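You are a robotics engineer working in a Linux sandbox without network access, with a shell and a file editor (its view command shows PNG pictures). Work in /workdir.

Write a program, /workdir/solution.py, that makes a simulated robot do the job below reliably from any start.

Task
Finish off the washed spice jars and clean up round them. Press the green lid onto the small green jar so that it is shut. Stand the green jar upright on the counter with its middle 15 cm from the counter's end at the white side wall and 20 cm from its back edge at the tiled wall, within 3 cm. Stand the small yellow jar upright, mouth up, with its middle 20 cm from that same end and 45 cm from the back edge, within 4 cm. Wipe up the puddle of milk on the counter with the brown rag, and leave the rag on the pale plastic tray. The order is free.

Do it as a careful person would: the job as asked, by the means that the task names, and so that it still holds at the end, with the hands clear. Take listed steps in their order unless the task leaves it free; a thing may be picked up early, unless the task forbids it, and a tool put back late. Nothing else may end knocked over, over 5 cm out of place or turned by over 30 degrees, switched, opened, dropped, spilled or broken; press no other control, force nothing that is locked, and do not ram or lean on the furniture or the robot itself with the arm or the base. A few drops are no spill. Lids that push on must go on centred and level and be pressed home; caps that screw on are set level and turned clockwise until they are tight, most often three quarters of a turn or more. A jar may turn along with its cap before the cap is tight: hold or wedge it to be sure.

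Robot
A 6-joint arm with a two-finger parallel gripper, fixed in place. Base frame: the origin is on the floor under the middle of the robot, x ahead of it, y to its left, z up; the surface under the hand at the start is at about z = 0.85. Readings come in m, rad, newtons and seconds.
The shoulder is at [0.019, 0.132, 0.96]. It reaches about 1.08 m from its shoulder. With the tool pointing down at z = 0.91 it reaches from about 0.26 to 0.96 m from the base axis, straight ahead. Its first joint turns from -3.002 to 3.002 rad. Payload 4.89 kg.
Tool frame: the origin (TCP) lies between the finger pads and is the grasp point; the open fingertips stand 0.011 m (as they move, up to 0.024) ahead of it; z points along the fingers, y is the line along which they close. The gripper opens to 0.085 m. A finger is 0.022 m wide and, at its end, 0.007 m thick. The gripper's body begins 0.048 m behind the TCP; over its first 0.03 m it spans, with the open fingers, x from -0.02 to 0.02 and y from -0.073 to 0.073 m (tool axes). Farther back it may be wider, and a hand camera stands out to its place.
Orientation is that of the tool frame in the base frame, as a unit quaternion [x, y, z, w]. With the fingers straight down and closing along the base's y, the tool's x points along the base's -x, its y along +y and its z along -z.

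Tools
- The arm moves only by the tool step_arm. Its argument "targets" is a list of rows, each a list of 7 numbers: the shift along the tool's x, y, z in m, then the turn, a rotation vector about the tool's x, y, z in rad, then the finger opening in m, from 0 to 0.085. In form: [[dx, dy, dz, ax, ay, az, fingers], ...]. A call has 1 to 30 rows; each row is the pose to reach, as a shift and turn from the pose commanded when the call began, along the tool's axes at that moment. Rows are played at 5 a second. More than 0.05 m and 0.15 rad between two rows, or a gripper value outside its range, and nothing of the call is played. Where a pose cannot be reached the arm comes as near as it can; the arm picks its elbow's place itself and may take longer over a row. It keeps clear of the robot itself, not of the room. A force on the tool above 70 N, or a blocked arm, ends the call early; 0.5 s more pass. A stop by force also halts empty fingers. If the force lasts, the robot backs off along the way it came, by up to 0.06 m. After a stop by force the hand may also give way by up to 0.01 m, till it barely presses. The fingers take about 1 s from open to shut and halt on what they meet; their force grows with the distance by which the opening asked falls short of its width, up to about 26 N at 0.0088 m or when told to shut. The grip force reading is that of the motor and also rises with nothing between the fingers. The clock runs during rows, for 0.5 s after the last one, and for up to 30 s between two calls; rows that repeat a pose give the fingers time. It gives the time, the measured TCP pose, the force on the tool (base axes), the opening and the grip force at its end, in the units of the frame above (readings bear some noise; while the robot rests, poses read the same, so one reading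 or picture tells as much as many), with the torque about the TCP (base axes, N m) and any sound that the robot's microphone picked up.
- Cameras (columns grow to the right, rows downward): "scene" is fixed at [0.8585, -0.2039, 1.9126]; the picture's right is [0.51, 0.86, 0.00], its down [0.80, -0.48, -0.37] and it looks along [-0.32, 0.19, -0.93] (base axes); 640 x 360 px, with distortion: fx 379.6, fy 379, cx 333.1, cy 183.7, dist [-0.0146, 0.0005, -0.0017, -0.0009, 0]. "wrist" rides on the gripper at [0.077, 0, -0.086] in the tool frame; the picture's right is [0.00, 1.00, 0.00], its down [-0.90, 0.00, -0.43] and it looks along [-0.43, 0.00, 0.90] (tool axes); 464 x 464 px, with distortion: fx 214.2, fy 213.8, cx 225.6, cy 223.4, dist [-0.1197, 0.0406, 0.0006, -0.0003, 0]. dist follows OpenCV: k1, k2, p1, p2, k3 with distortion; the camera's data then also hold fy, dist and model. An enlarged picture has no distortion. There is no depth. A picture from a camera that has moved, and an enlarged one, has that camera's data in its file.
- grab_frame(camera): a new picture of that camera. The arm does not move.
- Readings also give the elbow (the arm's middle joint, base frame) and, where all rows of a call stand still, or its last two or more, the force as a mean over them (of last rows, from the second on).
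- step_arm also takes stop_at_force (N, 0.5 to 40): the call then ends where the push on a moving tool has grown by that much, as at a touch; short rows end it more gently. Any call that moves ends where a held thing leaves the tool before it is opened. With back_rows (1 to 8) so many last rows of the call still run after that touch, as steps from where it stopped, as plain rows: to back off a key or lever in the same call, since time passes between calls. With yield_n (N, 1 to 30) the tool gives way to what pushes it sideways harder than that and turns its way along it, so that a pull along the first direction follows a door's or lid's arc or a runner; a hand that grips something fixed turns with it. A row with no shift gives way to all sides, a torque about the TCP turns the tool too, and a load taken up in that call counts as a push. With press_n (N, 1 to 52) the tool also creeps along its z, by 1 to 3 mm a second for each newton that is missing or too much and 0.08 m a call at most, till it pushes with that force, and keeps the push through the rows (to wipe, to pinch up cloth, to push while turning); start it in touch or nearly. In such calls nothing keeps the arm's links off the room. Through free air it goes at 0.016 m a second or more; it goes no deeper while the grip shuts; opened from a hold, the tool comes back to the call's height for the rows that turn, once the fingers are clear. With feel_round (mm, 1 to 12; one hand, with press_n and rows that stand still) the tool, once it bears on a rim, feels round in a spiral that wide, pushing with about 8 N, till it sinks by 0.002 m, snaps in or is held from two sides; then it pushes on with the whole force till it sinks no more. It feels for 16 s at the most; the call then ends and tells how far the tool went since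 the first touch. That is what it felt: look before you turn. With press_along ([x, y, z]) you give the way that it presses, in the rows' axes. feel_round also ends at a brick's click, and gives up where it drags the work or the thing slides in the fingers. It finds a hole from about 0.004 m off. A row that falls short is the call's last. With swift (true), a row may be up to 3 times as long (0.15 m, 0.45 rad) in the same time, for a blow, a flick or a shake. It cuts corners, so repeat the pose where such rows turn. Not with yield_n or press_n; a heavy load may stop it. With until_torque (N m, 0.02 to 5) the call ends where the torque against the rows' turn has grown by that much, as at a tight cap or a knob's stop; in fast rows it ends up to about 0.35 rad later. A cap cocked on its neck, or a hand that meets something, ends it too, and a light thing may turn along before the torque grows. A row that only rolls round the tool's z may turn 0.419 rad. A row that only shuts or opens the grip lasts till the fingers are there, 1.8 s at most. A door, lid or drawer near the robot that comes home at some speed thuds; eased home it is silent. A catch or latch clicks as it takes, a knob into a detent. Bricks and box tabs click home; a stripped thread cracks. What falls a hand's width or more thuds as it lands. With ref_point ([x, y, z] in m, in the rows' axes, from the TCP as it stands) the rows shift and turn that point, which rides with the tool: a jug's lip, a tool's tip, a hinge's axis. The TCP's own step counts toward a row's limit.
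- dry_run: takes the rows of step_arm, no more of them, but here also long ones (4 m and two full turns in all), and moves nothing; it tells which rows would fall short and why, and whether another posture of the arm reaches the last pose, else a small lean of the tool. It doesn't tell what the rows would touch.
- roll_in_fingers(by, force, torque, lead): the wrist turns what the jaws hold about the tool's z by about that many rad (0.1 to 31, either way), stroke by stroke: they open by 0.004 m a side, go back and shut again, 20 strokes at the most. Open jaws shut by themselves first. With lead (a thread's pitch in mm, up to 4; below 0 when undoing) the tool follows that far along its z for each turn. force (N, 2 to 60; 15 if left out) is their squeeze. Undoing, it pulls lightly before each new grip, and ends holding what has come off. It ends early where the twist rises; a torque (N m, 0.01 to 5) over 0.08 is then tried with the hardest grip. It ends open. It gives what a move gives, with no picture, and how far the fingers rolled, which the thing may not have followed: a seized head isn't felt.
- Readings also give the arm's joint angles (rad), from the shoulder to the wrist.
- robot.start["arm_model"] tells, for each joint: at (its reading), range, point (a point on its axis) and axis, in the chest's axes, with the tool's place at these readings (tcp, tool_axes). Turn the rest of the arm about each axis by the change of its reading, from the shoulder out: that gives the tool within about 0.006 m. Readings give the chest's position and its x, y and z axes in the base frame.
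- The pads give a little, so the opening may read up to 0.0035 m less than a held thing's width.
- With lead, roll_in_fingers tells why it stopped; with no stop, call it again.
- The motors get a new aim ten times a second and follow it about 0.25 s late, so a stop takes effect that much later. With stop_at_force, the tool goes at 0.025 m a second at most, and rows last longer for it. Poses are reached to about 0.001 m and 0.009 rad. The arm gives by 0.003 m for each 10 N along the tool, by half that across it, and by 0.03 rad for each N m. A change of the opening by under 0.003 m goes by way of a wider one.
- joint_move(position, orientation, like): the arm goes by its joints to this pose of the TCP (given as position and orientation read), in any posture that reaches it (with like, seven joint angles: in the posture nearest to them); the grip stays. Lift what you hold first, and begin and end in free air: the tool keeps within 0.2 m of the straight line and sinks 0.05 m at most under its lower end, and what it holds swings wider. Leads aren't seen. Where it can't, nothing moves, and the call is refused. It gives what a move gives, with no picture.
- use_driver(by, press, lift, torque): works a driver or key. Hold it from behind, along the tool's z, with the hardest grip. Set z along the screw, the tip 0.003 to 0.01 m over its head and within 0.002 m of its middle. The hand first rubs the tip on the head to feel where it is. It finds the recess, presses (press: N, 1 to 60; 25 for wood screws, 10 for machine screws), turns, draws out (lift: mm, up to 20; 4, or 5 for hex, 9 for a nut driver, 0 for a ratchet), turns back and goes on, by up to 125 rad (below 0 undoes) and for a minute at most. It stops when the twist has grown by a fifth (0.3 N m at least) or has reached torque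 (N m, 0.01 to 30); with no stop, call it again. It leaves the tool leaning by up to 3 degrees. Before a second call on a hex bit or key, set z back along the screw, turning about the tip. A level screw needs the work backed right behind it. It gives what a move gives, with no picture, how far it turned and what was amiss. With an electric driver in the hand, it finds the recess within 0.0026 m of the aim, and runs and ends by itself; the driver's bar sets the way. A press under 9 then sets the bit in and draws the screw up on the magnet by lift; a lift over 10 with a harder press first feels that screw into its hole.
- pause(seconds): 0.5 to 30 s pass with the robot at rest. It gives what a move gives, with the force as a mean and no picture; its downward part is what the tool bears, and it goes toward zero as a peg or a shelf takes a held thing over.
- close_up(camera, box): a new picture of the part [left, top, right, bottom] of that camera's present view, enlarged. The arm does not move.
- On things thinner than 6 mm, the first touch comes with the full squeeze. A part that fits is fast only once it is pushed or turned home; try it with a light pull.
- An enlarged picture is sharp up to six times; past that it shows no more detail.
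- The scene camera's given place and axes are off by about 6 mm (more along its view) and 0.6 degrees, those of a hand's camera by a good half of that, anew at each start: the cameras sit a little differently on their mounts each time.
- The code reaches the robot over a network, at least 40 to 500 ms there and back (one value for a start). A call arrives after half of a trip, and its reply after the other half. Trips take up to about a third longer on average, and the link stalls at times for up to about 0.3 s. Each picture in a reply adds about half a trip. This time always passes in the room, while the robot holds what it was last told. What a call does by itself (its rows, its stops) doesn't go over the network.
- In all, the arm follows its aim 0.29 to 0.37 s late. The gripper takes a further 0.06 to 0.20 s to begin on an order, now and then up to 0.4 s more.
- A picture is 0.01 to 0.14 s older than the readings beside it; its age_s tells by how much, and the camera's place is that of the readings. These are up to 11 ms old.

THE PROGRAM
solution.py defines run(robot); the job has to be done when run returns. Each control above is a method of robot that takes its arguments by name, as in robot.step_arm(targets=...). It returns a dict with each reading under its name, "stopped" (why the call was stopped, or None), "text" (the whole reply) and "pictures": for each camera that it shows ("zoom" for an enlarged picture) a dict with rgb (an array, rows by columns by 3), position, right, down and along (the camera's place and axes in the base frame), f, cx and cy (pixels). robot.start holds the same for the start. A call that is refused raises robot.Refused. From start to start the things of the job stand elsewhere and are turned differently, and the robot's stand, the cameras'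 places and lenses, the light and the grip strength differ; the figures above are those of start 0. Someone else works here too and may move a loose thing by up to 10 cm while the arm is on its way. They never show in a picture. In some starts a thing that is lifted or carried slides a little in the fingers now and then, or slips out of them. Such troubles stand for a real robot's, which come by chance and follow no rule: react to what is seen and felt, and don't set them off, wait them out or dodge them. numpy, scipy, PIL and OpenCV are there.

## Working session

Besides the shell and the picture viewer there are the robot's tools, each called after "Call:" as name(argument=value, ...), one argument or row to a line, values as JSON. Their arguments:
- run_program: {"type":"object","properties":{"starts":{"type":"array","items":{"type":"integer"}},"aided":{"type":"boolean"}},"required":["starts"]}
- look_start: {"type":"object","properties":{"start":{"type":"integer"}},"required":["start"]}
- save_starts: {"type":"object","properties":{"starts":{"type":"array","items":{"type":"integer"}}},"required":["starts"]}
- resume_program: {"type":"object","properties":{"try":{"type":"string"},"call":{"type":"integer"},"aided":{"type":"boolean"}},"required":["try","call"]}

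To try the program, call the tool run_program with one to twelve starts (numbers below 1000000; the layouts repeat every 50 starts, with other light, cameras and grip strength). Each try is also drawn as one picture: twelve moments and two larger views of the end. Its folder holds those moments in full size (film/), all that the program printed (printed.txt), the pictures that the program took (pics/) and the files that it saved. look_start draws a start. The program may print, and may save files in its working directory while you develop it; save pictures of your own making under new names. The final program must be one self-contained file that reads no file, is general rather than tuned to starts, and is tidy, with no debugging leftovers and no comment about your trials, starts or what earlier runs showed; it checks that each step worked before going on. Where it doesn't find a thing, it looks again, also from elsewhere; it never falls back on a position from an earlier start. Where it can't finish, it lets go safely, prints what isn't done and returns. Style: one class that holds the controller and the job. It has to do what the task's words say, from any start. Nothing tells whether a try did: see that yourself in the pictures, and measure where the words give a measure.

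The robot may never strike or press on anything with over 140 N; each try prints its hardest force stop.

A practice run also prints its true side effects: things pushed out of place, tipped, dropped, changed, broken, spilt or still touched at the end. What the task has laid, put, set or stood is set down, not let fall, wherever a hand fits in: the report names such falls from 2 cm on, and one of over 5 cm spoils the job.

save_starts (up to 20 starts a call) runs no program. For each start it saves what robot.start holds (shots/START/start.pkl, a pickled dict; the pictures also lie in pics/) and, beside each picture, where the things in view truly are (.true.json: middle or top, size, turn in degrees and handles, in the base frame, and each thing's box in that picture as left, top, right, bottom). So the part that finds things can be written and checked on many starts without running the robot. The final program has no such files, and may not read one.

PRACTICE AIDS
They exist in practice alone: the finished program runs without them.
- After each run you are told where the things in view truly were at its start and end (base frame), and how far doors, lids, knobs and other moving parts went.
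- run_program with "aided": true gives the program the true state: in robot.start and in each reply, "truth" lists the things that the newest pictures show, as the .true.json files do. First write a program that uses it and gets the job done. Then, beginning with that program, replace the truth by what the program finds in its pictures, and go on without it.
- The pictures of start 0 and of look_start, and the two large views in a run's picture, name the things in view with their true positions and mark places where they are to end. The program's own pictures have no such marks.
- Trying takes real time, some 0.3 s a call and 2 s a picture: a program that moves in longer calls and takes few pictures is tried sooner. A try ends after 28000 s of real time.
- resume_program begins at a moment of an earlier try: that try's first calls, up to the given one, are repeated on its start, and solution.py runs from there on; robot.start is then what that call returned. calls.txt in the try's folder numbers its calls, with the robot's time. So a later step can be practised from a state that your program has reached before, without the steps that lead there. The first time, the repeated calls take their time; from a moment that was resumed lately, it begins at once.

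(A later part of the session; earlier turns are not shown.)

```bash
cd /workdir && cat src/50_handle.py
```

```text
    # ------------------------------------------------------------------ picking and placing

    def grips(self, thing):
        """Clear poses that hold the thing as it rests, with the numbers of their holds and their costs."""
        table, tilt = np.array(KINDS[thing.kind].holds), np.arccos(np.clip(thing.axis[2], -1, 1))
        if abs(thing.axis[2]) > 0.99:
            yaws, tilts = YAWS, np.full(len(YAWS), tilt)
        else:
            yaws, tilts = np.arctan2(thing.axis[1], thing.axis[0]) + [0, np.pi], np.array([tilt, -tilt])
        leans = self.wrap(np.radians(table[:, :1]) - tilts)
        holds, sides = np.nonzero(np.abs(leans) < STEEPEST)
        _, along, back, width, opening, costs = table[holds].T
        poses = self.poses_at(thing.centre + np.outer(along, thing.axis), yaws[sides], leans[holds, sides],
                              np.outer(back, UP))
        checks = [(0, width.min())] + [(share * APPROACH, opening.max()) for share in (0, 0.5, 1)]
        room = np.min([self.clearance(self.backed_off(poses, distance), fingers, None, thing.colour, True)
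                       for distance, fingers in checks], 0)
        costs = costs + 0.3 * poses[:, 4] ** 2 + 20 * np.maximum(0.025 - room, 0)
        clear = room > MARGIN
        return Record(poses=poses[clear], holds=holds[clear], costs=costs[clear])

    def as_load(self, thing, pose, hold):
        """The thing as the hand will carry it when it is picked at that pose."""
        local = (thing.points - pose[:3]) @ self.tool_axes(pose)
        width, opening = KINDS[thing.kind].holds[hold][3:5]
        return Record(kind=thing.kind, balls=np.column_stack([local, np.full(len(local), 0.002)]),
                      width=width, opening=opening, origin=thing, pose=pose)

    def plan_shift(self, thing, goal):
        """The load that the thing will be and the way to carry it to the goal, low if possible, or None."""
        picks, puts = self.grips(thing), self.grips(goal)
        costs = (picks.costs[:, None] + puts.costs + 0.1 * np.abs(picks.poses[:, 3, None] - puts.poses[:, 3])
                 + 0.03 * np.abs(picks.poses[:, 3, None] - self.pose[3]))
        pairs = np.argwhere(picks.holds[:, None] == puts.holds)
        plan, least = None, np.inf
        for first, second in sorted(pairs, key=lambda pair: costs[tuple(pair)])[:24]:
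            pick, put, cost = picks.poses[first], puts.poses[second], costs[first, second]
            load = self.as_load(thing, pick, picks.holds[first])
            way = cost < least and next(self.routes(pick, put, load.width, load, thing.colour), None)
            if not way:
                continue
            cost += 5 * max(way[1][2] - max(pick[2], put[2]) - 0.03, 0)
            there = cost < least and next(self.routes(self.pose, self.backed_off(pick), load.opening), None)
            if there and self.arm_allows([*there, pick, *way, self.backed_off(put)]):
                plan, least = Record(load=load, way=way, goal=goal), cost
        return plan

    def plan_any(self, thing, goals):
        """A plan to bring the thing to the first of the goals that allows it, or None."""
        holds = self.grips(thing).holds
        goals = (goal for goal in goals if np.isin(self.grips(goal).holds, holds).any())
        return next(filter(None, (self.plan_shift(thing, goal) for goal in islice(goals, 6))), None)

    def free_places(self, thing, near, room):
        """Level places with that much room round them, off the milk, the nearest first."""
        points = self.grid(near, 0.45, 0.03, COUNTER).reshape(-1, 3)
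        outside = self.outside_tray(points)
        free = self.inside_counter(points, 0.1) & ((outside > room) | (outside < -TRAY_BORDER - room))
        for other in self.others + [other for other in self.things.values() if other.colour != thing.colour]:
            free &= np.linalg.norm((points - other.centre)[:, :2], axis=1) > other.radius + room
        for drop in self.milk[::20]:
            free &= np.linalg.norm(points - drop, axis=1) > room
        return sorted(points[free], key=lambda point: np.linalg.norm((point - near)[:2]))

    def reach_for(self, load):
        """Bring the open hand before the thing, and make sure that it has not been moved."""
        self.placed.discard(load.kind)
        self.set_fingers(load.opening)
        self.travel(self.backed_off(load.pose))
        if not self.still_there(load.origin):
            if np.linalg.norm(self.locate(load.kind).centre - load.origin.centre) > 0.005:
                raise RuntimeError(f"the {load.kind} has been moved")
            self.travel(self.backed_off(load.pose))
        self.settle(self.backed_off(load.pose))

    def pick(self, load):
        self.reach_for(load)
        if self.move([load.pose], 0.005, stop_at_force=3):
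            self.move([self.backed_off(load.pose)])
            raise RuntimeError(f"the fingers met something on their way round the {load.kind}")
        self.settle(load.pose)
        self.set_fingers(0.0)
        self.load = load
        if abs(self.reading["grip_width"] - load.width) > 0.006:
            self.release()
            raise RuntimeError(f"the fingers did not close on the {load.kind}")
        del self.things[load.origin.colour]

    def release(self):
        opening, self.load = self.load.opening, None
        self.set_fingers(opening)
        self.move([self.backed_off(self.pose)], 0.015)

    def set_down(self, way, goal):
        """Carry the load along the way, set it down by feel and take the hand off."""
        self.move(way[:-1])
        self.settle(way[-2])
        if not self.touch_down(way[-1], 0.015):
            raise RuntimeError(f"no surface was felt under the {goal.kind}")
        self.note(goal)
        self.placed.add(goal.kind)
        self.release()

    def shift(self, thing, goals):
        """Bring the thing to one of the goals, or else to a place from which that can be done."""
        plan = self.plan_any(thing, goals)
        if plan is None:
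            holds = np.concatenate([self.grips(goal).holds for goal in goals[:5]])
            stops = (self.resting(thing.kind, place, axis)
                     for place in self.free_places(thing, thing.centre, 0.06)[:120:3]
                     for axis in self.tilted_axes(KINDS[thing.kind].tilts) if axis[2] > -0.5)
            stops = (stop for stop in stops if np.abs(stop.points - thing.points).max() > 0.005
                     and np.isin(self.grips(stop).holds, holds).sum() >= 2)
            plan = self.plan_any(thing, stops)
        if plan is None:
            raise RuntimeError(f"there is no way to bring the {thing.kind} to its place")
        self.pick(plan.load)
        self.set_down(plan.way, plan.goal)

    def put_away(self):
        """Set down what the hand holds, where it came from or close by, and lift the hand clear."""
        if self.load:
            origin = self.load.origin
            way = next(self.routes(self.pose, self.load.pose, self.load.width, self.load), None)
            self.set_down(way or [self.pose, self.load.pose], origin)
        self.set_fingers(WIDE)
        self.move([self.raised(self.pose, max(COUNTER + 0.15 - self.pose[2], 0))], 0.02)
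```

```bash
cd /workdir && cat src/60_job.py; cat dev/debug_tail.py
```

```text
    # ------------------------------------------------------------------ the jars

    def stand_at_goal(self, kind):
        """Whether the jar stands at its goal; if not, bring it there or a step nearer."""
        back, side, error = GOALS[kind]
        place, jar = self.counter_point(back, side), self.locate(kind)
        if jar.kind != kind:
            self.shut = False
            raise RuntimeError("the lid has come off the green jar")
        if kind in self.placed and jar.axis[2] > 0.99 and np.linalg.norm((jar.centre - place)[:2]) < error:
            return True
        nearby = [place] + [place + self.level_axes(yaw) @ [error / 2, 0, 0] for yaw in YAWS[::6]]
        self.shift(jar, [self.resting(kind, point) for point in nearby])
        return False

    def lid_over(self, jar, gap=0.018):
        return self.make_thing("green lid", jar.centre + (LID_SEAT + gap) * UP)

    def can_press(self, jar, ways=4):
        """Whether the jar stands upright where the hand can come down on it in that many ways."""
        return jar.axis[2] > 0.99 and len(self.grips(self.lid_over(jar)).poses) >= ways

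    def shut_green_jar(self):
        """Whether the lid is fast on the jar; if not, press it on, or lay out jar or lid for that."""
        if self.shut:
            return True
        lid = self.locate("green lid")
        sits_loose = lid.kind == "shut jar"
        jar = lid if sits_loose else self.locate("green jar")
        if not self.can_press(jar):
            jars = (self.resting(jar.kind, place) for place in self.free_places(jar, jar.centre, 0.06)
                    if not self.over_tray(place))
            self.shift(jar, list(islice((goal for goal in jars if self.can_press(goal, 16)), 12)))
        elif lid.axis[2] < 0.99:
            self.shift(lid, [self.resting("green lid", place, axis)
                             for place in self.free_places(lid, lid.centre, 0.07)[:9:3]
                             for axis in self.tilted_axes((0, 30, 45))])
        else:
            plan = self.plan_shift(self.lid_over(jar, 0.003) if sits_loose else lid, self.lid_over(jar))
            if plan is None:
                raise RuntimeError("there is no way to bring the lid to the jar")
            self.pick(plan.load)
            jar = self.note(self.resting("green jar", jar.centre))
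            self.press_lid(jar if sits_loose else self.locate("green jar", (0.07, 0, 0.09)))
        return False

    def press_lid(self, jar):
        """Set the held lid on the jar, level and centred, and press it home."""
        if not self.can_press(jar):
            raise RuntimeError("the lid cannot be pressed on where the jar is now")
        over = self.grips(self.lid_over(jar))
        self.settle(self.travel(over.poses, over.costs))
        if not self.touch_down(self.raised(self.pose, -0.018), 0.012):
            raise RuntimeError("the jar was not felt under the lid")
        self.stand_still(10, press_n=30, feel_round=4)
        self.shut = self.shut or self.lid_holds()
        if not self.shut:
            raise RuntimeError("the lid did not snap on")
        self.note(self.resting("shut jar", self.pose[:3]))
        self.release()

    def lid_holds(self):
        """Lift the lid aside and see whether the jar has come along; if so, set it down again."""
        pressed, below = self.pose, self.resting("green jar", self.pose[:3]).centre
        self.move([self.raised(pressed, 0.1)], 0.006)
        view = self.look_at(below, (0.06, 0, 0.16))
        if self.fit_outline(view, self.edge_maps(view, "green jar", below), "green jar", below, UP).score > 0.5:
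            return False
        self.move([self.raised(pressed, 0.1)])
        return self.touch_down(pressed, 0.004)

    # ------------------------------------------------------------------ the milk

    def pick_rag(self):
        rag = self.locate("rag")
        grips = self.grips(rag)
        if not len(grips.poses):
            raise RuntimeError("the rag is out of reach")
        pose = grips.poses[np.argmin(grips.costs + 0.05 * np.abs(grips.poses[:, 3] - self.pose[3]))]
        load = self.as_load(rag, pose, 0)
        self.reach_for(load)
        self.touch_down(pose, 0.025, force=4)
        self.opening = 0.0
        self.stand_still(8, press_n=6)
        self.load = load
        self.move([self.raised(self.pose, 0.06)], 0.012)
        del self.things["rag"]

    def wipe(self, milk):
        """Draw the rag over the points in lanes, back and forth."""
        middle = np.append((milk.min(0) + milk.max(0))[:2] / 2, COUNTER + 0.032)
        options = []
        for yaw in self.poses_at(middle, YAWS, 0.0)[:, 3]:
            axes = self.level_axes(yaw)
            local = (milk - middle) @ axes
            low, high = local.min(0), local.max(0)
            lanes = np.linspace(low[0], high[0], int(np.ceil((high[0] - low[0]) / 0.03)) + 1)
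            ends = (low[1] - 0.04, high[1] + 0.04)
            poses = np.array([[*(middle + axes @ [lane, end, 0]), yaw, 0]
                              for count, lane in enumerate(sorted(lanes, key=lambda lane: abs(lane - lanes.mean())))
                              for end in ends[::(-1) ** count]])
            room = self.clearance(self.between(poses, 0.02), 0.0, self.load, resting=True).min()
            options.append((min(room, 0.015) - 0.002 * abs(yaw - self.pose[3]), poses))
        poses = max(options, key=lambda option: option[0])[1]
        self.travel(self.raised(poses[0], 0.05))
        if not self.touch_down(poses[0], 0.02):
            raise RuntimeError("the counter was not felt under the rag")
        for pose in poses[1:]:
            self.move([np.array([*pose[:2], self.pose[2], *pose[3:]])], 0.008, press_n=6)
        self.move([self.raised(self.pose, 0.06)], 0.012)

    def milk_left(self, middle):
        """The milk that two views from different sides show round the point."""
        views = []
        for lean in (-0.25, 0.2):
            self.travel(self.poses_at(middle, YAWS, lean, (0.1, 0, 0.2)))
            views.append(self.snap())
        points, milk = self.find_milk(views, middle, 0.12, 0.002)
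        return points[ndimage.binary_opening(milk, iterations=1)]

    def wipe_milk(self):
        """Whether the milk is gone and the rag lies on the tray; if not, work on that."""
        if self.wiped and "rag" in self.placed and self.outside_tray(self.locate("rag").centre) < -0.07:
            return True
        if not self.wiped and not len(self.milk):
            self.survey(self.tour())
            if not len(self.milk):
                raise RuntimeError("the milk was not found")
        self.pick_rag()
        middle = self.milk.mean(0)
        if not self.wiped:
            self.wipe(self.milk)
            left = np.vstack([self.milk, self.milk_left(middle)])
            for _ in range(4):
                self.wipe(left)
                left = self.milk_left(middle)
                self.wiped = len(left) < 5
                if self.wiped:
                    break
        self.lay_rag_on_tray()
        return False

    def lay_rag_on_tray(self):
        if self.tray is None:
            raise RuntimeError("the tray was not found")
        for place in self.free_places(self.load.origin, self.tray.centre, 0.06)[:20]:
            goal = self.resting("rag", place)
            grips = self.grips(goal)
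            if self.over_tray(place) and len(grips.poses):
                self.travel(self.raised(grips.poses, 0.06), grips.costs)
                return self.set_down([self.pose, self.raised(self.pose, -0.06)], goal)
        raise RuntimeError("there is no room for the rag on the tray")

    # ------------------------------------------------------------------ the whole job

    def pursue(self, step):
        """Repeat a step till it reports that it is done; clear up after each trouble."""
        for _ in range(7):
            try:
                if self.troubled:
                    self.put_away()
                    self.troubled = False
                if step():
                    return True
            except (RuntimeError, self.robot.Refused) as trouble:
                print(f"Trouble: {trouble}.")
                self.troubled = True
        return False

    def withdraw(self):
        self.travel(HOME)
        return True

    def run(self):
        """Work through the steps, then go through them again to see that all still holds."""
        steps = {"shutting the green jar": self.shut_green_jar,
                 "placing the green jar": lambda: self.shut_green_jar() and self.stand_at_goal("shut jar"),
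                 "placing the yellow jar": lambda: self.stand_at_goal("yellow jar"),
                 "wiping up the milk and leaving the rag on the tray": self.wipe_milk}
        undone = list(steps)
        if self.pursue(self.get_bearings):
            for _ in range(2):
                undone = [name for name, step in steps.items() if not self.pursue(step)]
            self.pursue(self.withdraw)
        print("Not done: " + "; ".join(undone) + "." if undone else "The job is done.")


def run(robot):
    JarJob(robot).run()


# ================= development only
import pickle, time, traceback, functools
np.set_printoptions(precision=4, suppress=True, linewidth=200)
_log = open("log.txt", "w")
_views = []
def L(*a):
    print(*a, file=_log, flush=True)
class Spy:
    def __init__(s, robot):
        s._r = robot; s.start = robot.start; s.Refused = robot.Refused; s.n = 0; s.truth = robot.start.get("truth"); s.job = None
    def __getattr__(s, name):
        f = getattr(s._r, name)
        def call(**kw):
            s.n += 1
            try: r = f(**kw)
            except s.Refused as e:
                L("  #%d %s REFUSED %s" % (s.n, name, e)); raise
            if r.get("truth"): s.truth = r["truth"]
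            if name == "step_arm":
                extra = [l for l in r["text"].split("\n") if l.split(":")[0] not in ('clock','position','orientation','ft_force','wrist_torque','grip_width','gripper_force','joint angles','elbow','chest position','chest axes',"joints allow a turn about the tool's z of")]
                L("  #%d t%.0f n%d %s p%s F%s w%.4f %s %s" % (s.n, r["clock"], len(kw["targets"]), {k: v for k, v in kw.items() if k != "targets"} or "", r["position"], r["ft_force"], r["grip_width"], r["stopped"] or "", extra or ""))
            elif name == "dry_run":
                if "row" in str(r.get("would fall short", "")) or s.n < 6: L("  #%d dry %s" % (s.n, r["text"]))
            else:
                L("  #%d %s pic %d" % (s.n, name, len(_views) + 1))
                j = s.job
                _views.append(dict(n=s.n, name=name, kw=kw, pic=list(r["pictures"].values())[0], pose=j.pose.copy(), width=j.reading["grip_width"], load=j.load and j.load.kind, truth=r.get("truth")))
            return r
        return call
def _short(v):
    if isinstance(v, Record): return "<" + " ".join("%s=%s" % (k, _short(x)) for k, x in vars(v).items() if k in ("kind", "centre", "axis", "score", "pick", "goal", "top") or k == "way") + ">"
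    if isinstance(v, np.ndarray): return str(v.round(4)) if v.size < 7 else "arr%s" % (v.shape,)
    if isinstance(v, (list, tuple)): return "[" + ",".join(_short(x) for x in v[:6]) + "]"
    if isinstance(v, float): return "%.3f" % v
    return str(v)[:40]
def _near(job, c):
    T = [t for t in job.robot.truth or [] if "centre" in t and t["name"] in ("spice jar", "jar lid", "rag")]
    T = sorted(T, key=lambda t: np.linalg.norm(np.array(t["centre"]) - c))[:1]
    return " ".join("| truth %s err %s tilt %s" % (t["name"], ((c - t["centre"]) * 1000).round(1), t.get("tilt")) for t in T)
def _trace(name):
    f = getattr(JarJob, name)
    @functools.wraps(f)
    def g(self, *a, **k):
        t = time.process_time()
        if name != "fit_rests": L(">", name, *[_short(x) for x in a if name not in ("survey", "fit_rests")])
        try: r = f(self, *a, **k)
        except Exception as e:
            L("<", name, "RAISED", repr(e)); raise
        if name == "fit_rests":
            o = sorted(r, key=lambda f: -f.score); o = [o[0]] + [f for f in o if f.axis @ o[0].axis < 0.85][:1]
            L("< fits", _short(o), _near(self, o[0].centre), "cpu %.1f" % (time.process_time() - t)); return r
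        c = r
        if r is not None or name.startswith("plan"): L("<", name, _short(r), _near(self, c.centre) if hasattr(c, "centre") else "", "cpu %.1f" % (time.process_time() - t))
        if name == "survey": L("   things", [_short(x) for x in self.things.values()], "others", [_short(x) for x in self.others], "milk", len(self.milk), self.milk.mean(0) if len(self.milk) else "", "corner", self.counter.corner)
        return r
    setattr(JarJob, name, g)
for _n in "survey locate fit_rests still_there plan_shift pick set_down shift put_away press_lid lid_holds pick_rag wipe milk_left lay_rag_on_tray".split():
    if hasattr(JarJob, _n): _trace(_n)
def run(robot):
    spy = Spy(robot); job = spy.job = JarJob(spy)
    if "FAULTS" in globals(): _setup(job, list(FAULTS.get(tuple(robot.start["position"]), [])))
    try: job.run()
    except Exception:
        L(traceback.format_exc()); print(traceback.format_exc()[-600:])
    pickle.dump(dict(views=_views, counter=job.counter, tray=job.tray, mount=job.mount, white=job.white, start=robot.start), open("log.pkl", "wb"))
```

```bash
cd /workdir && cat /tmp/t.py; echo ------; cat dev/inject.py; echo ------; cat dev/binj.py dev/build.sh dev/rl.py dev/pv.py; echo -----; cat dev/p1.py; ls runs | tail -40
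```

```text
import sys; sys.path.insert(0,'/workdir/dev')
from rl import *
for run,ks,kinds in (('016_start0',[25,27,29],['shut jar','green lid']),('016_start40',[12,14],['shut jar','green lid'])):
    j,view,d=runjob(run); vs=[view(k) for k in ks]
    tr=[t for t in vs[0].truth if t['name'] in('jar lid','spice jar')]; print([(t['name'],t['centre'],t.get('tilt')) for t in tr])
    fits=[]
    for k in ks:
        v=view(k-1); sp=j.spots('green lid',[v],0.85+(.066 if run[-2]=='t' else .012),0.03,0.15)[0].centre
        fits.append([f for n in kinds for f in j.fit_rests(view(k),n,sp)])
    sc=np.mean([[f.score for f in l] for l in fits],0); t=time.time()
    for i in np.argsort(-sc)[:8]:
        g=fits[0][i]; f=j.fit_propped(vs,g); print(g.kind,'%.2f'%sc[i],g.axis.round(2),'->',f.centre,f.axis.round(2),'tilt %.0f'%np.degrees(np.arccos(f.axis[2])),'%.3f'%f.score)
    print(time.time()-t)
------

# ---- fault injection (development only)
import os
def _setup(job, faults):
    spy = job.robot
    def once(name):
        if name in faults:
            faults.remove(name); L("!! INJECT", name); print("inject", name); return True
    bearings = job.get_bearings
    def get_bearings():
        bearings()
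        if once("flip lid"):
            lid = job.locate("green lid")
            job.shift(lid, [job.resting("green lid", p, a) for p in job.free_places(lid, lid.centre, 0.07)[:9:3] for a in job.tilted_axes((115,))])
        if once("loose lid"):
            jar = job.locate("green jar"); lid = job.locate("green lid")
            plan = job.plan_shift(lid, job.lid_over(jar, 0.008)); job.pick(plan.load); job.move(plan.way); job.settle(plan.way[-1]); job.release()
            job.note(job.resting("green lid", jar.centre + [0.03, 0, 0]))
            job.move([job.raised(job.pose, 0.03)])
        if once("tip green"):
            jar = job.locate("green jar")
            job.shift(jar, [job.resting(jar.kind, p, a) for p in job.free_places(jar, jar.centre, 0.07)[:9:3] for a in job.tilted_axes((88,))])
        if once("invert yellow"):
            jar = job.locate("yellow jar")
            job.shift(jar, [job.resting(jar.kind, p, -UP) for p in job.free_places(jar, jar.centre, 0.06)[:30:3]])
        job.placed.clear()
        return True
    job.get_bearings = get_bearings
    stand = job.stand_at_goal
    def stand_at_goal(kind):
        if kind == "shut jar" and once("tip shut"):
            jar = job.locate(kind)
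            job.shift(jar, [job.resting(jar.kind, p, a) for p in job.free_places(jar, jar.centre, 0.07)[:9:3] for a in job.tilted_axes((84,))])
        return stand(kind)
    job.stand_at_goal = stand_at_goal
    locate = job.locate
    def moved(kind, *a):
        t = locate(kind, *a)
        if not job.load and once("move " + kind):
            for p in job.free_places(t, t.centre, 0.06):
                if np.linalg.norm((p - t.centre)[:2]) > 0.07: return job.note(job.resting(t.kind, p, t.axis))
        return t
    job.locate = moved
    play = job.play
    def slip(rows, **options):
        if job.load and not options and len(rows) > 8 and job.opening == 0 and np.linalg.norm(rows[-1][:3]) > 0.12 and once("drop " + job.load.kind):
            rows = rows[:int(len(rows) * 0.6)]
            job.take(spy.step_arm(targets=rows + [rows[-1][:6] + [0.085]] * 3))
            job.take(spy.step_arm(targets=job.rows(job.between([job.pose, job.raised(job.pose, 0.05)], 0.02))))
            rows = [[0, 0, 0, 0, 0, 0, 0]] * 2
        return play(rows, **options)
    job.play = slip
    if "deaf" in faults:
        take = job.take
        job.take = lambda r: take({**r, "text": r["text"].replace("snap", "")})
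------
import sys,pickle,subprocess
F={}
for a in sys.argv[1:]:
    s,f=a.split('='); p=tuple(pickle.load(open(f'/workdir/shots/{s}/start.pkl','rb'))['position']); assert p not in F; F[p]=f.split(',')
subprocess.run('/workdir/dev/build.sh')
open('/workdir/solution.py','a').write(open('/workdir/dev/inject.py').read()+'\nFAULTS = %r\n'%F)
print(F)
#!/bin/bash
cd /workdir
if [ "$1" = final ]; then cat src/*.py > solution.py; else cat src/*.py dev/debug_tail.py > solution.py; fi
python3 -m py_compile solution.py && wc -l solution.py
from off import *
def runjob(run):
    d=pickle.load(open(f'/workdir/runs/{run}/log.pkl','rb'))
    j=sol.JarJob(NS(start=d['start'])); j.counter,j.tray,j.mount,j.white=d['counter'],d['tray'],d['mount'],d['white']
    def view(k):
        e=d['views'][k-1]; j.pose=e['pose']; j.reading=dict(grip_width=e['width'])
        v=j.make_view(e['pic'],e['kw']['camera']); v.rgb=e['pic']['rgb']; v.truth=e['truth']; v.zoom=e['name']=='close_up'; return v
    return j,view,d
import sys,pickle,numpy as np,cv2
run=sys.argv[1]; d=pickle.load(open(f'/workdir/runs/{run}/log.pkl','rb')); cols=int(sys.argv[2]); size=int(sys.argv[3]); ims=[]
for k in sys.argv[4:]:
    dd=d
    if ':' in k: r,k=k.split(':'); dd=pickle.load(open(f'/workdir/runs/{r}/log.pkl','rb'))
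    im=dd['views'][int(k)-1]['pic']['rgb'][...,::-1]; s=size/max(im.shape[:2]); im=cv2.resize(im,None,fx=s,fy=s,interpolation=cv2.INTER_AREA if s<1 else cv2.INTER_CUBIC)
    c=np.zeros((size,size,3),np.uint8); c[:im.shape[0],:im.shape[1]]=im[:size,:size]; cv2.putText(c,k,(4,16),0,0.55,(0,0,255),2); ims.append(c)
while len(ims)%cols: ims.append(0*ims[0])
cv2.imwrite('/workdir/view/m.png',np.vstack([np.hstack(ims[i:i+cols]) for i in range(0,len(ims),cols)]))
-----
from lay import *
import sys
def fake(s):
    j=job(s); L=layout(s)
    j.robot.dry_run=lambda targets:{}
    j.counter=NS(corner=L.C,axes=j.level_axes(L.a),angle=L.a,depth=0.8)
    j.tray=NS(centre=L.tray,half=np.array([0.146,0.184]),axes=j.level_axes(L.a-0.05))
    az=L.a+np.radians(-16)
    j.things={'green jar':j.resting('green jar',L.g),'green lid':j.resting('green lid',L.lid),'rag':j.resting('rag',L.rag),'yellow jar':j.resting('yellow jar',L.y,j.level_axes(az)@[0.9993,0,0.037])}
    j.others=[NS(centre=L.blue,radius=.037,top=.94),NS(centre=L.tray+0.039*L.u+0.108*L.v,radius=.037,top=.89)]
    j.milk=j.grid(L.pud,0.04,0.004,0.85).reshape(-1,3)
    j.pose=sol.HOME.copy(); j.axes=j.tool_axes(j.pose)
    def pick(load): thing,pose=load.origin,load.pose; j.out+=' w%d'%(load.width*1000); j.out+=' P(y%d l%d)'%tuple(np.degrees(pose[3:]-[L.a,0])); del j.things[thing.colour]; j.pose=pose
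    def set_down(way,goal):
        j.out+='->(y%d l%d h%.3f sw%.2f)'%(*np.degrees(way[-1][3:]-[L.a,0]),way[1][2]-0.88,np.linalg.norm((way[1]-(way[0]+way[3])/2)[:2]))+('' if goal.axis[2]>.9 else 'LIE%s'%(goal.centre[:2].round(2)))
        j.placed.add(goal.kind); j.note(goal); j.pose=j.backed_off(way[-1]); j.axes=j.tool_axes(j.pose)
    j.pick=pick; j.set_down=set_down; j.release=lambda:None; j.locate=lambda k,*a:j.things[sol.KINDS[k].colour]; j.out=''
    def press(jar):
        g=j.grips(j.lid_over(jar)); j.pose=j.raised(g.poses[np.argmin(g.costs+0.06*abs(g.poses[:,3]-j.pose[3]))],0.07); j.axes=j.tool_axes(j.pose)
    j.press_lid=press
    return j,L
if __name__=='__main__':
  for s in ([int(x) for x in sys.argv[1:]] or range(50)):
    j,L=fake(s); t=time.time()
    for step in (j.shut_green_jar,lambda:j.stand_at_goal('shut jar'),lambda:j.stand_at_goal('yellow jar')):
        try:
            for k in range(5):
                if step(): break
            else: j.out+=' LOOP'
        except (RuntimeError,KeyError) as e: j.out+=' FAIL '+str(e)
        j.out+=' |'
    print(s,j.out,'%.1fs'%(time.time()-t),flush=True)
011_start10
011_start14
011_start17
011_start20
011_start22
011_start26
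011_start29
011_start3
011_start45
011_start7
012_start0
012_start5
013_start0
013_start16
013_start29
013_start5
014_start16
014_start20
014_start22
014_start29
014_start3
014_start5
015_start101
015_start102
015_start104
015_start106
015_start107
015_start108
015_start109
015_start111
015_start112
015_start113
015_start114
015_start115
016_start0
016_start12
016_start18
016_start3
016_start40
016_start8
```

```bash
cd /workdir && python3 /tmp/t.py && python3 dev/pv.py 016_start0 3 380 25 27 29 016_start40:12 016_start40:14
```

```text
[('spice jar', [0.547, 0.012, 0.888], 65), ('spice jar', [0.705, -0.183, 0.879], 88), ('jar lid', [0.515, 0.032, 0.905], 65), ('jar lid', [0.688, 0.006, 0.867], 0), ('jar lid', [0.764, 0.111, 0.924], 0), ('spice jar', [0.764, 0.111, 0.882], 0)]
shut jar 0.43 [-0.84  0.54  0.1 ] -> [0.5493 0.0133 0.8894] [-0.72  0.5   0.48] tilt 61 0.502
shut jar 0.33 [0.53 0.84 0.1 ] -> [0.4919 0.0236 0.8851] [ 0.47  0.88 -0.02] tilt 91 0.186
shut jar 0.30 [-0.83 -0.55  0.1 ] -> [0.5358 0.0231 0.8802] [-0.72 -0.7   0.01] tilt 89 0.253
shut jar 0.30 [ 0.86 -0.5   0.1 ] -> [0.5239 0.0245 0.8796] [ 0.93 -0.31  0.21] tilt 78 0.159
green lid 0.29 [-0.54  0.29 -0.79] -> [0.5211 0.0291 0.8907] [-0.65  0.39 -0.66] tilt 131 0.350
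green lid 0.29 [ 0.51 -0.34 -0.79] -> [0.5344 0.0212 0.897 ] [ 0.76 -0.48 -0.44] tilt 116 0.702
shut jar 0.29 [0.75 0.65 0.1 ] -> [0.5053 0.0122 0.8855] [ 0.98  0.1  -0.19] tilt 101 0.170
green lid 0.28 [ 0.57 -0.24 -0.79] -> [0.5344 0.0212 0.897 ] [ 0.76 -0.48 -0.44] tilt 116 0.702
4.261882781982422
[('spice jar', [0.664, 0.16, 0.882], 0), ('spice jar', [0.813, -0.18, 0.879], 88), ('jar lid', [0.647, 0.091, 0.879], 30), ('jar lid', [0.796, 0.009, 0.867], 0), ('jar lid', [0.872, 0.114, 0.924], 0), ('spice jar', [0.872, 0.114, 0.882], 0)]
green lid 0.65 [ 0.25 -0.56 -0.79] -> [0.6519 0.0799 0.8606] [ 0.19 -0.46 -0.87] tilt 150 0.730
green lid 0.65 [ 0.24 -0.57 -0.79] -> [0.6519 0.0799 0.8606] [ 0.18 -0.46 -0.87] tilt 150 0.730
green lid 0.58 [ 0.37 -0.49 -0.79] -> [0.6519 0.0799 0.8606] [ 0.18 -0.46 -0.87] tilt 150 0.730
green lid 0.51 [0. 0. 1.] -> [0.6472 0.0913 0.8799] [-0.17  0.44  0.88] tilt 28 0.835
green lid 0.43 [-0.08 -0.61 -0.79] -> [0.6519 0.0799 0.8606] [ 0.18 -0.46 -0.87] tilt 150 0.730
green lid 0.38 [-0.03  0.61 -0.79] -> [0.6496 0.0881 0.8627] [-0.01  0.35 -0.94] tilt 159 0.523
green lid 0.38 [-0.08  0.61 -0.79] -> [0.6496 0.0881 0.8627] [-0.01  0.35 -0.93] tilt 159 0.523
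green lid 0.36 [-0.37  0.49 -0.79] -> [0.6519 0.0799 0.8605] [ 0.18 -0.46 -0.87] tilt 150 0.728
2.600329637527466
```

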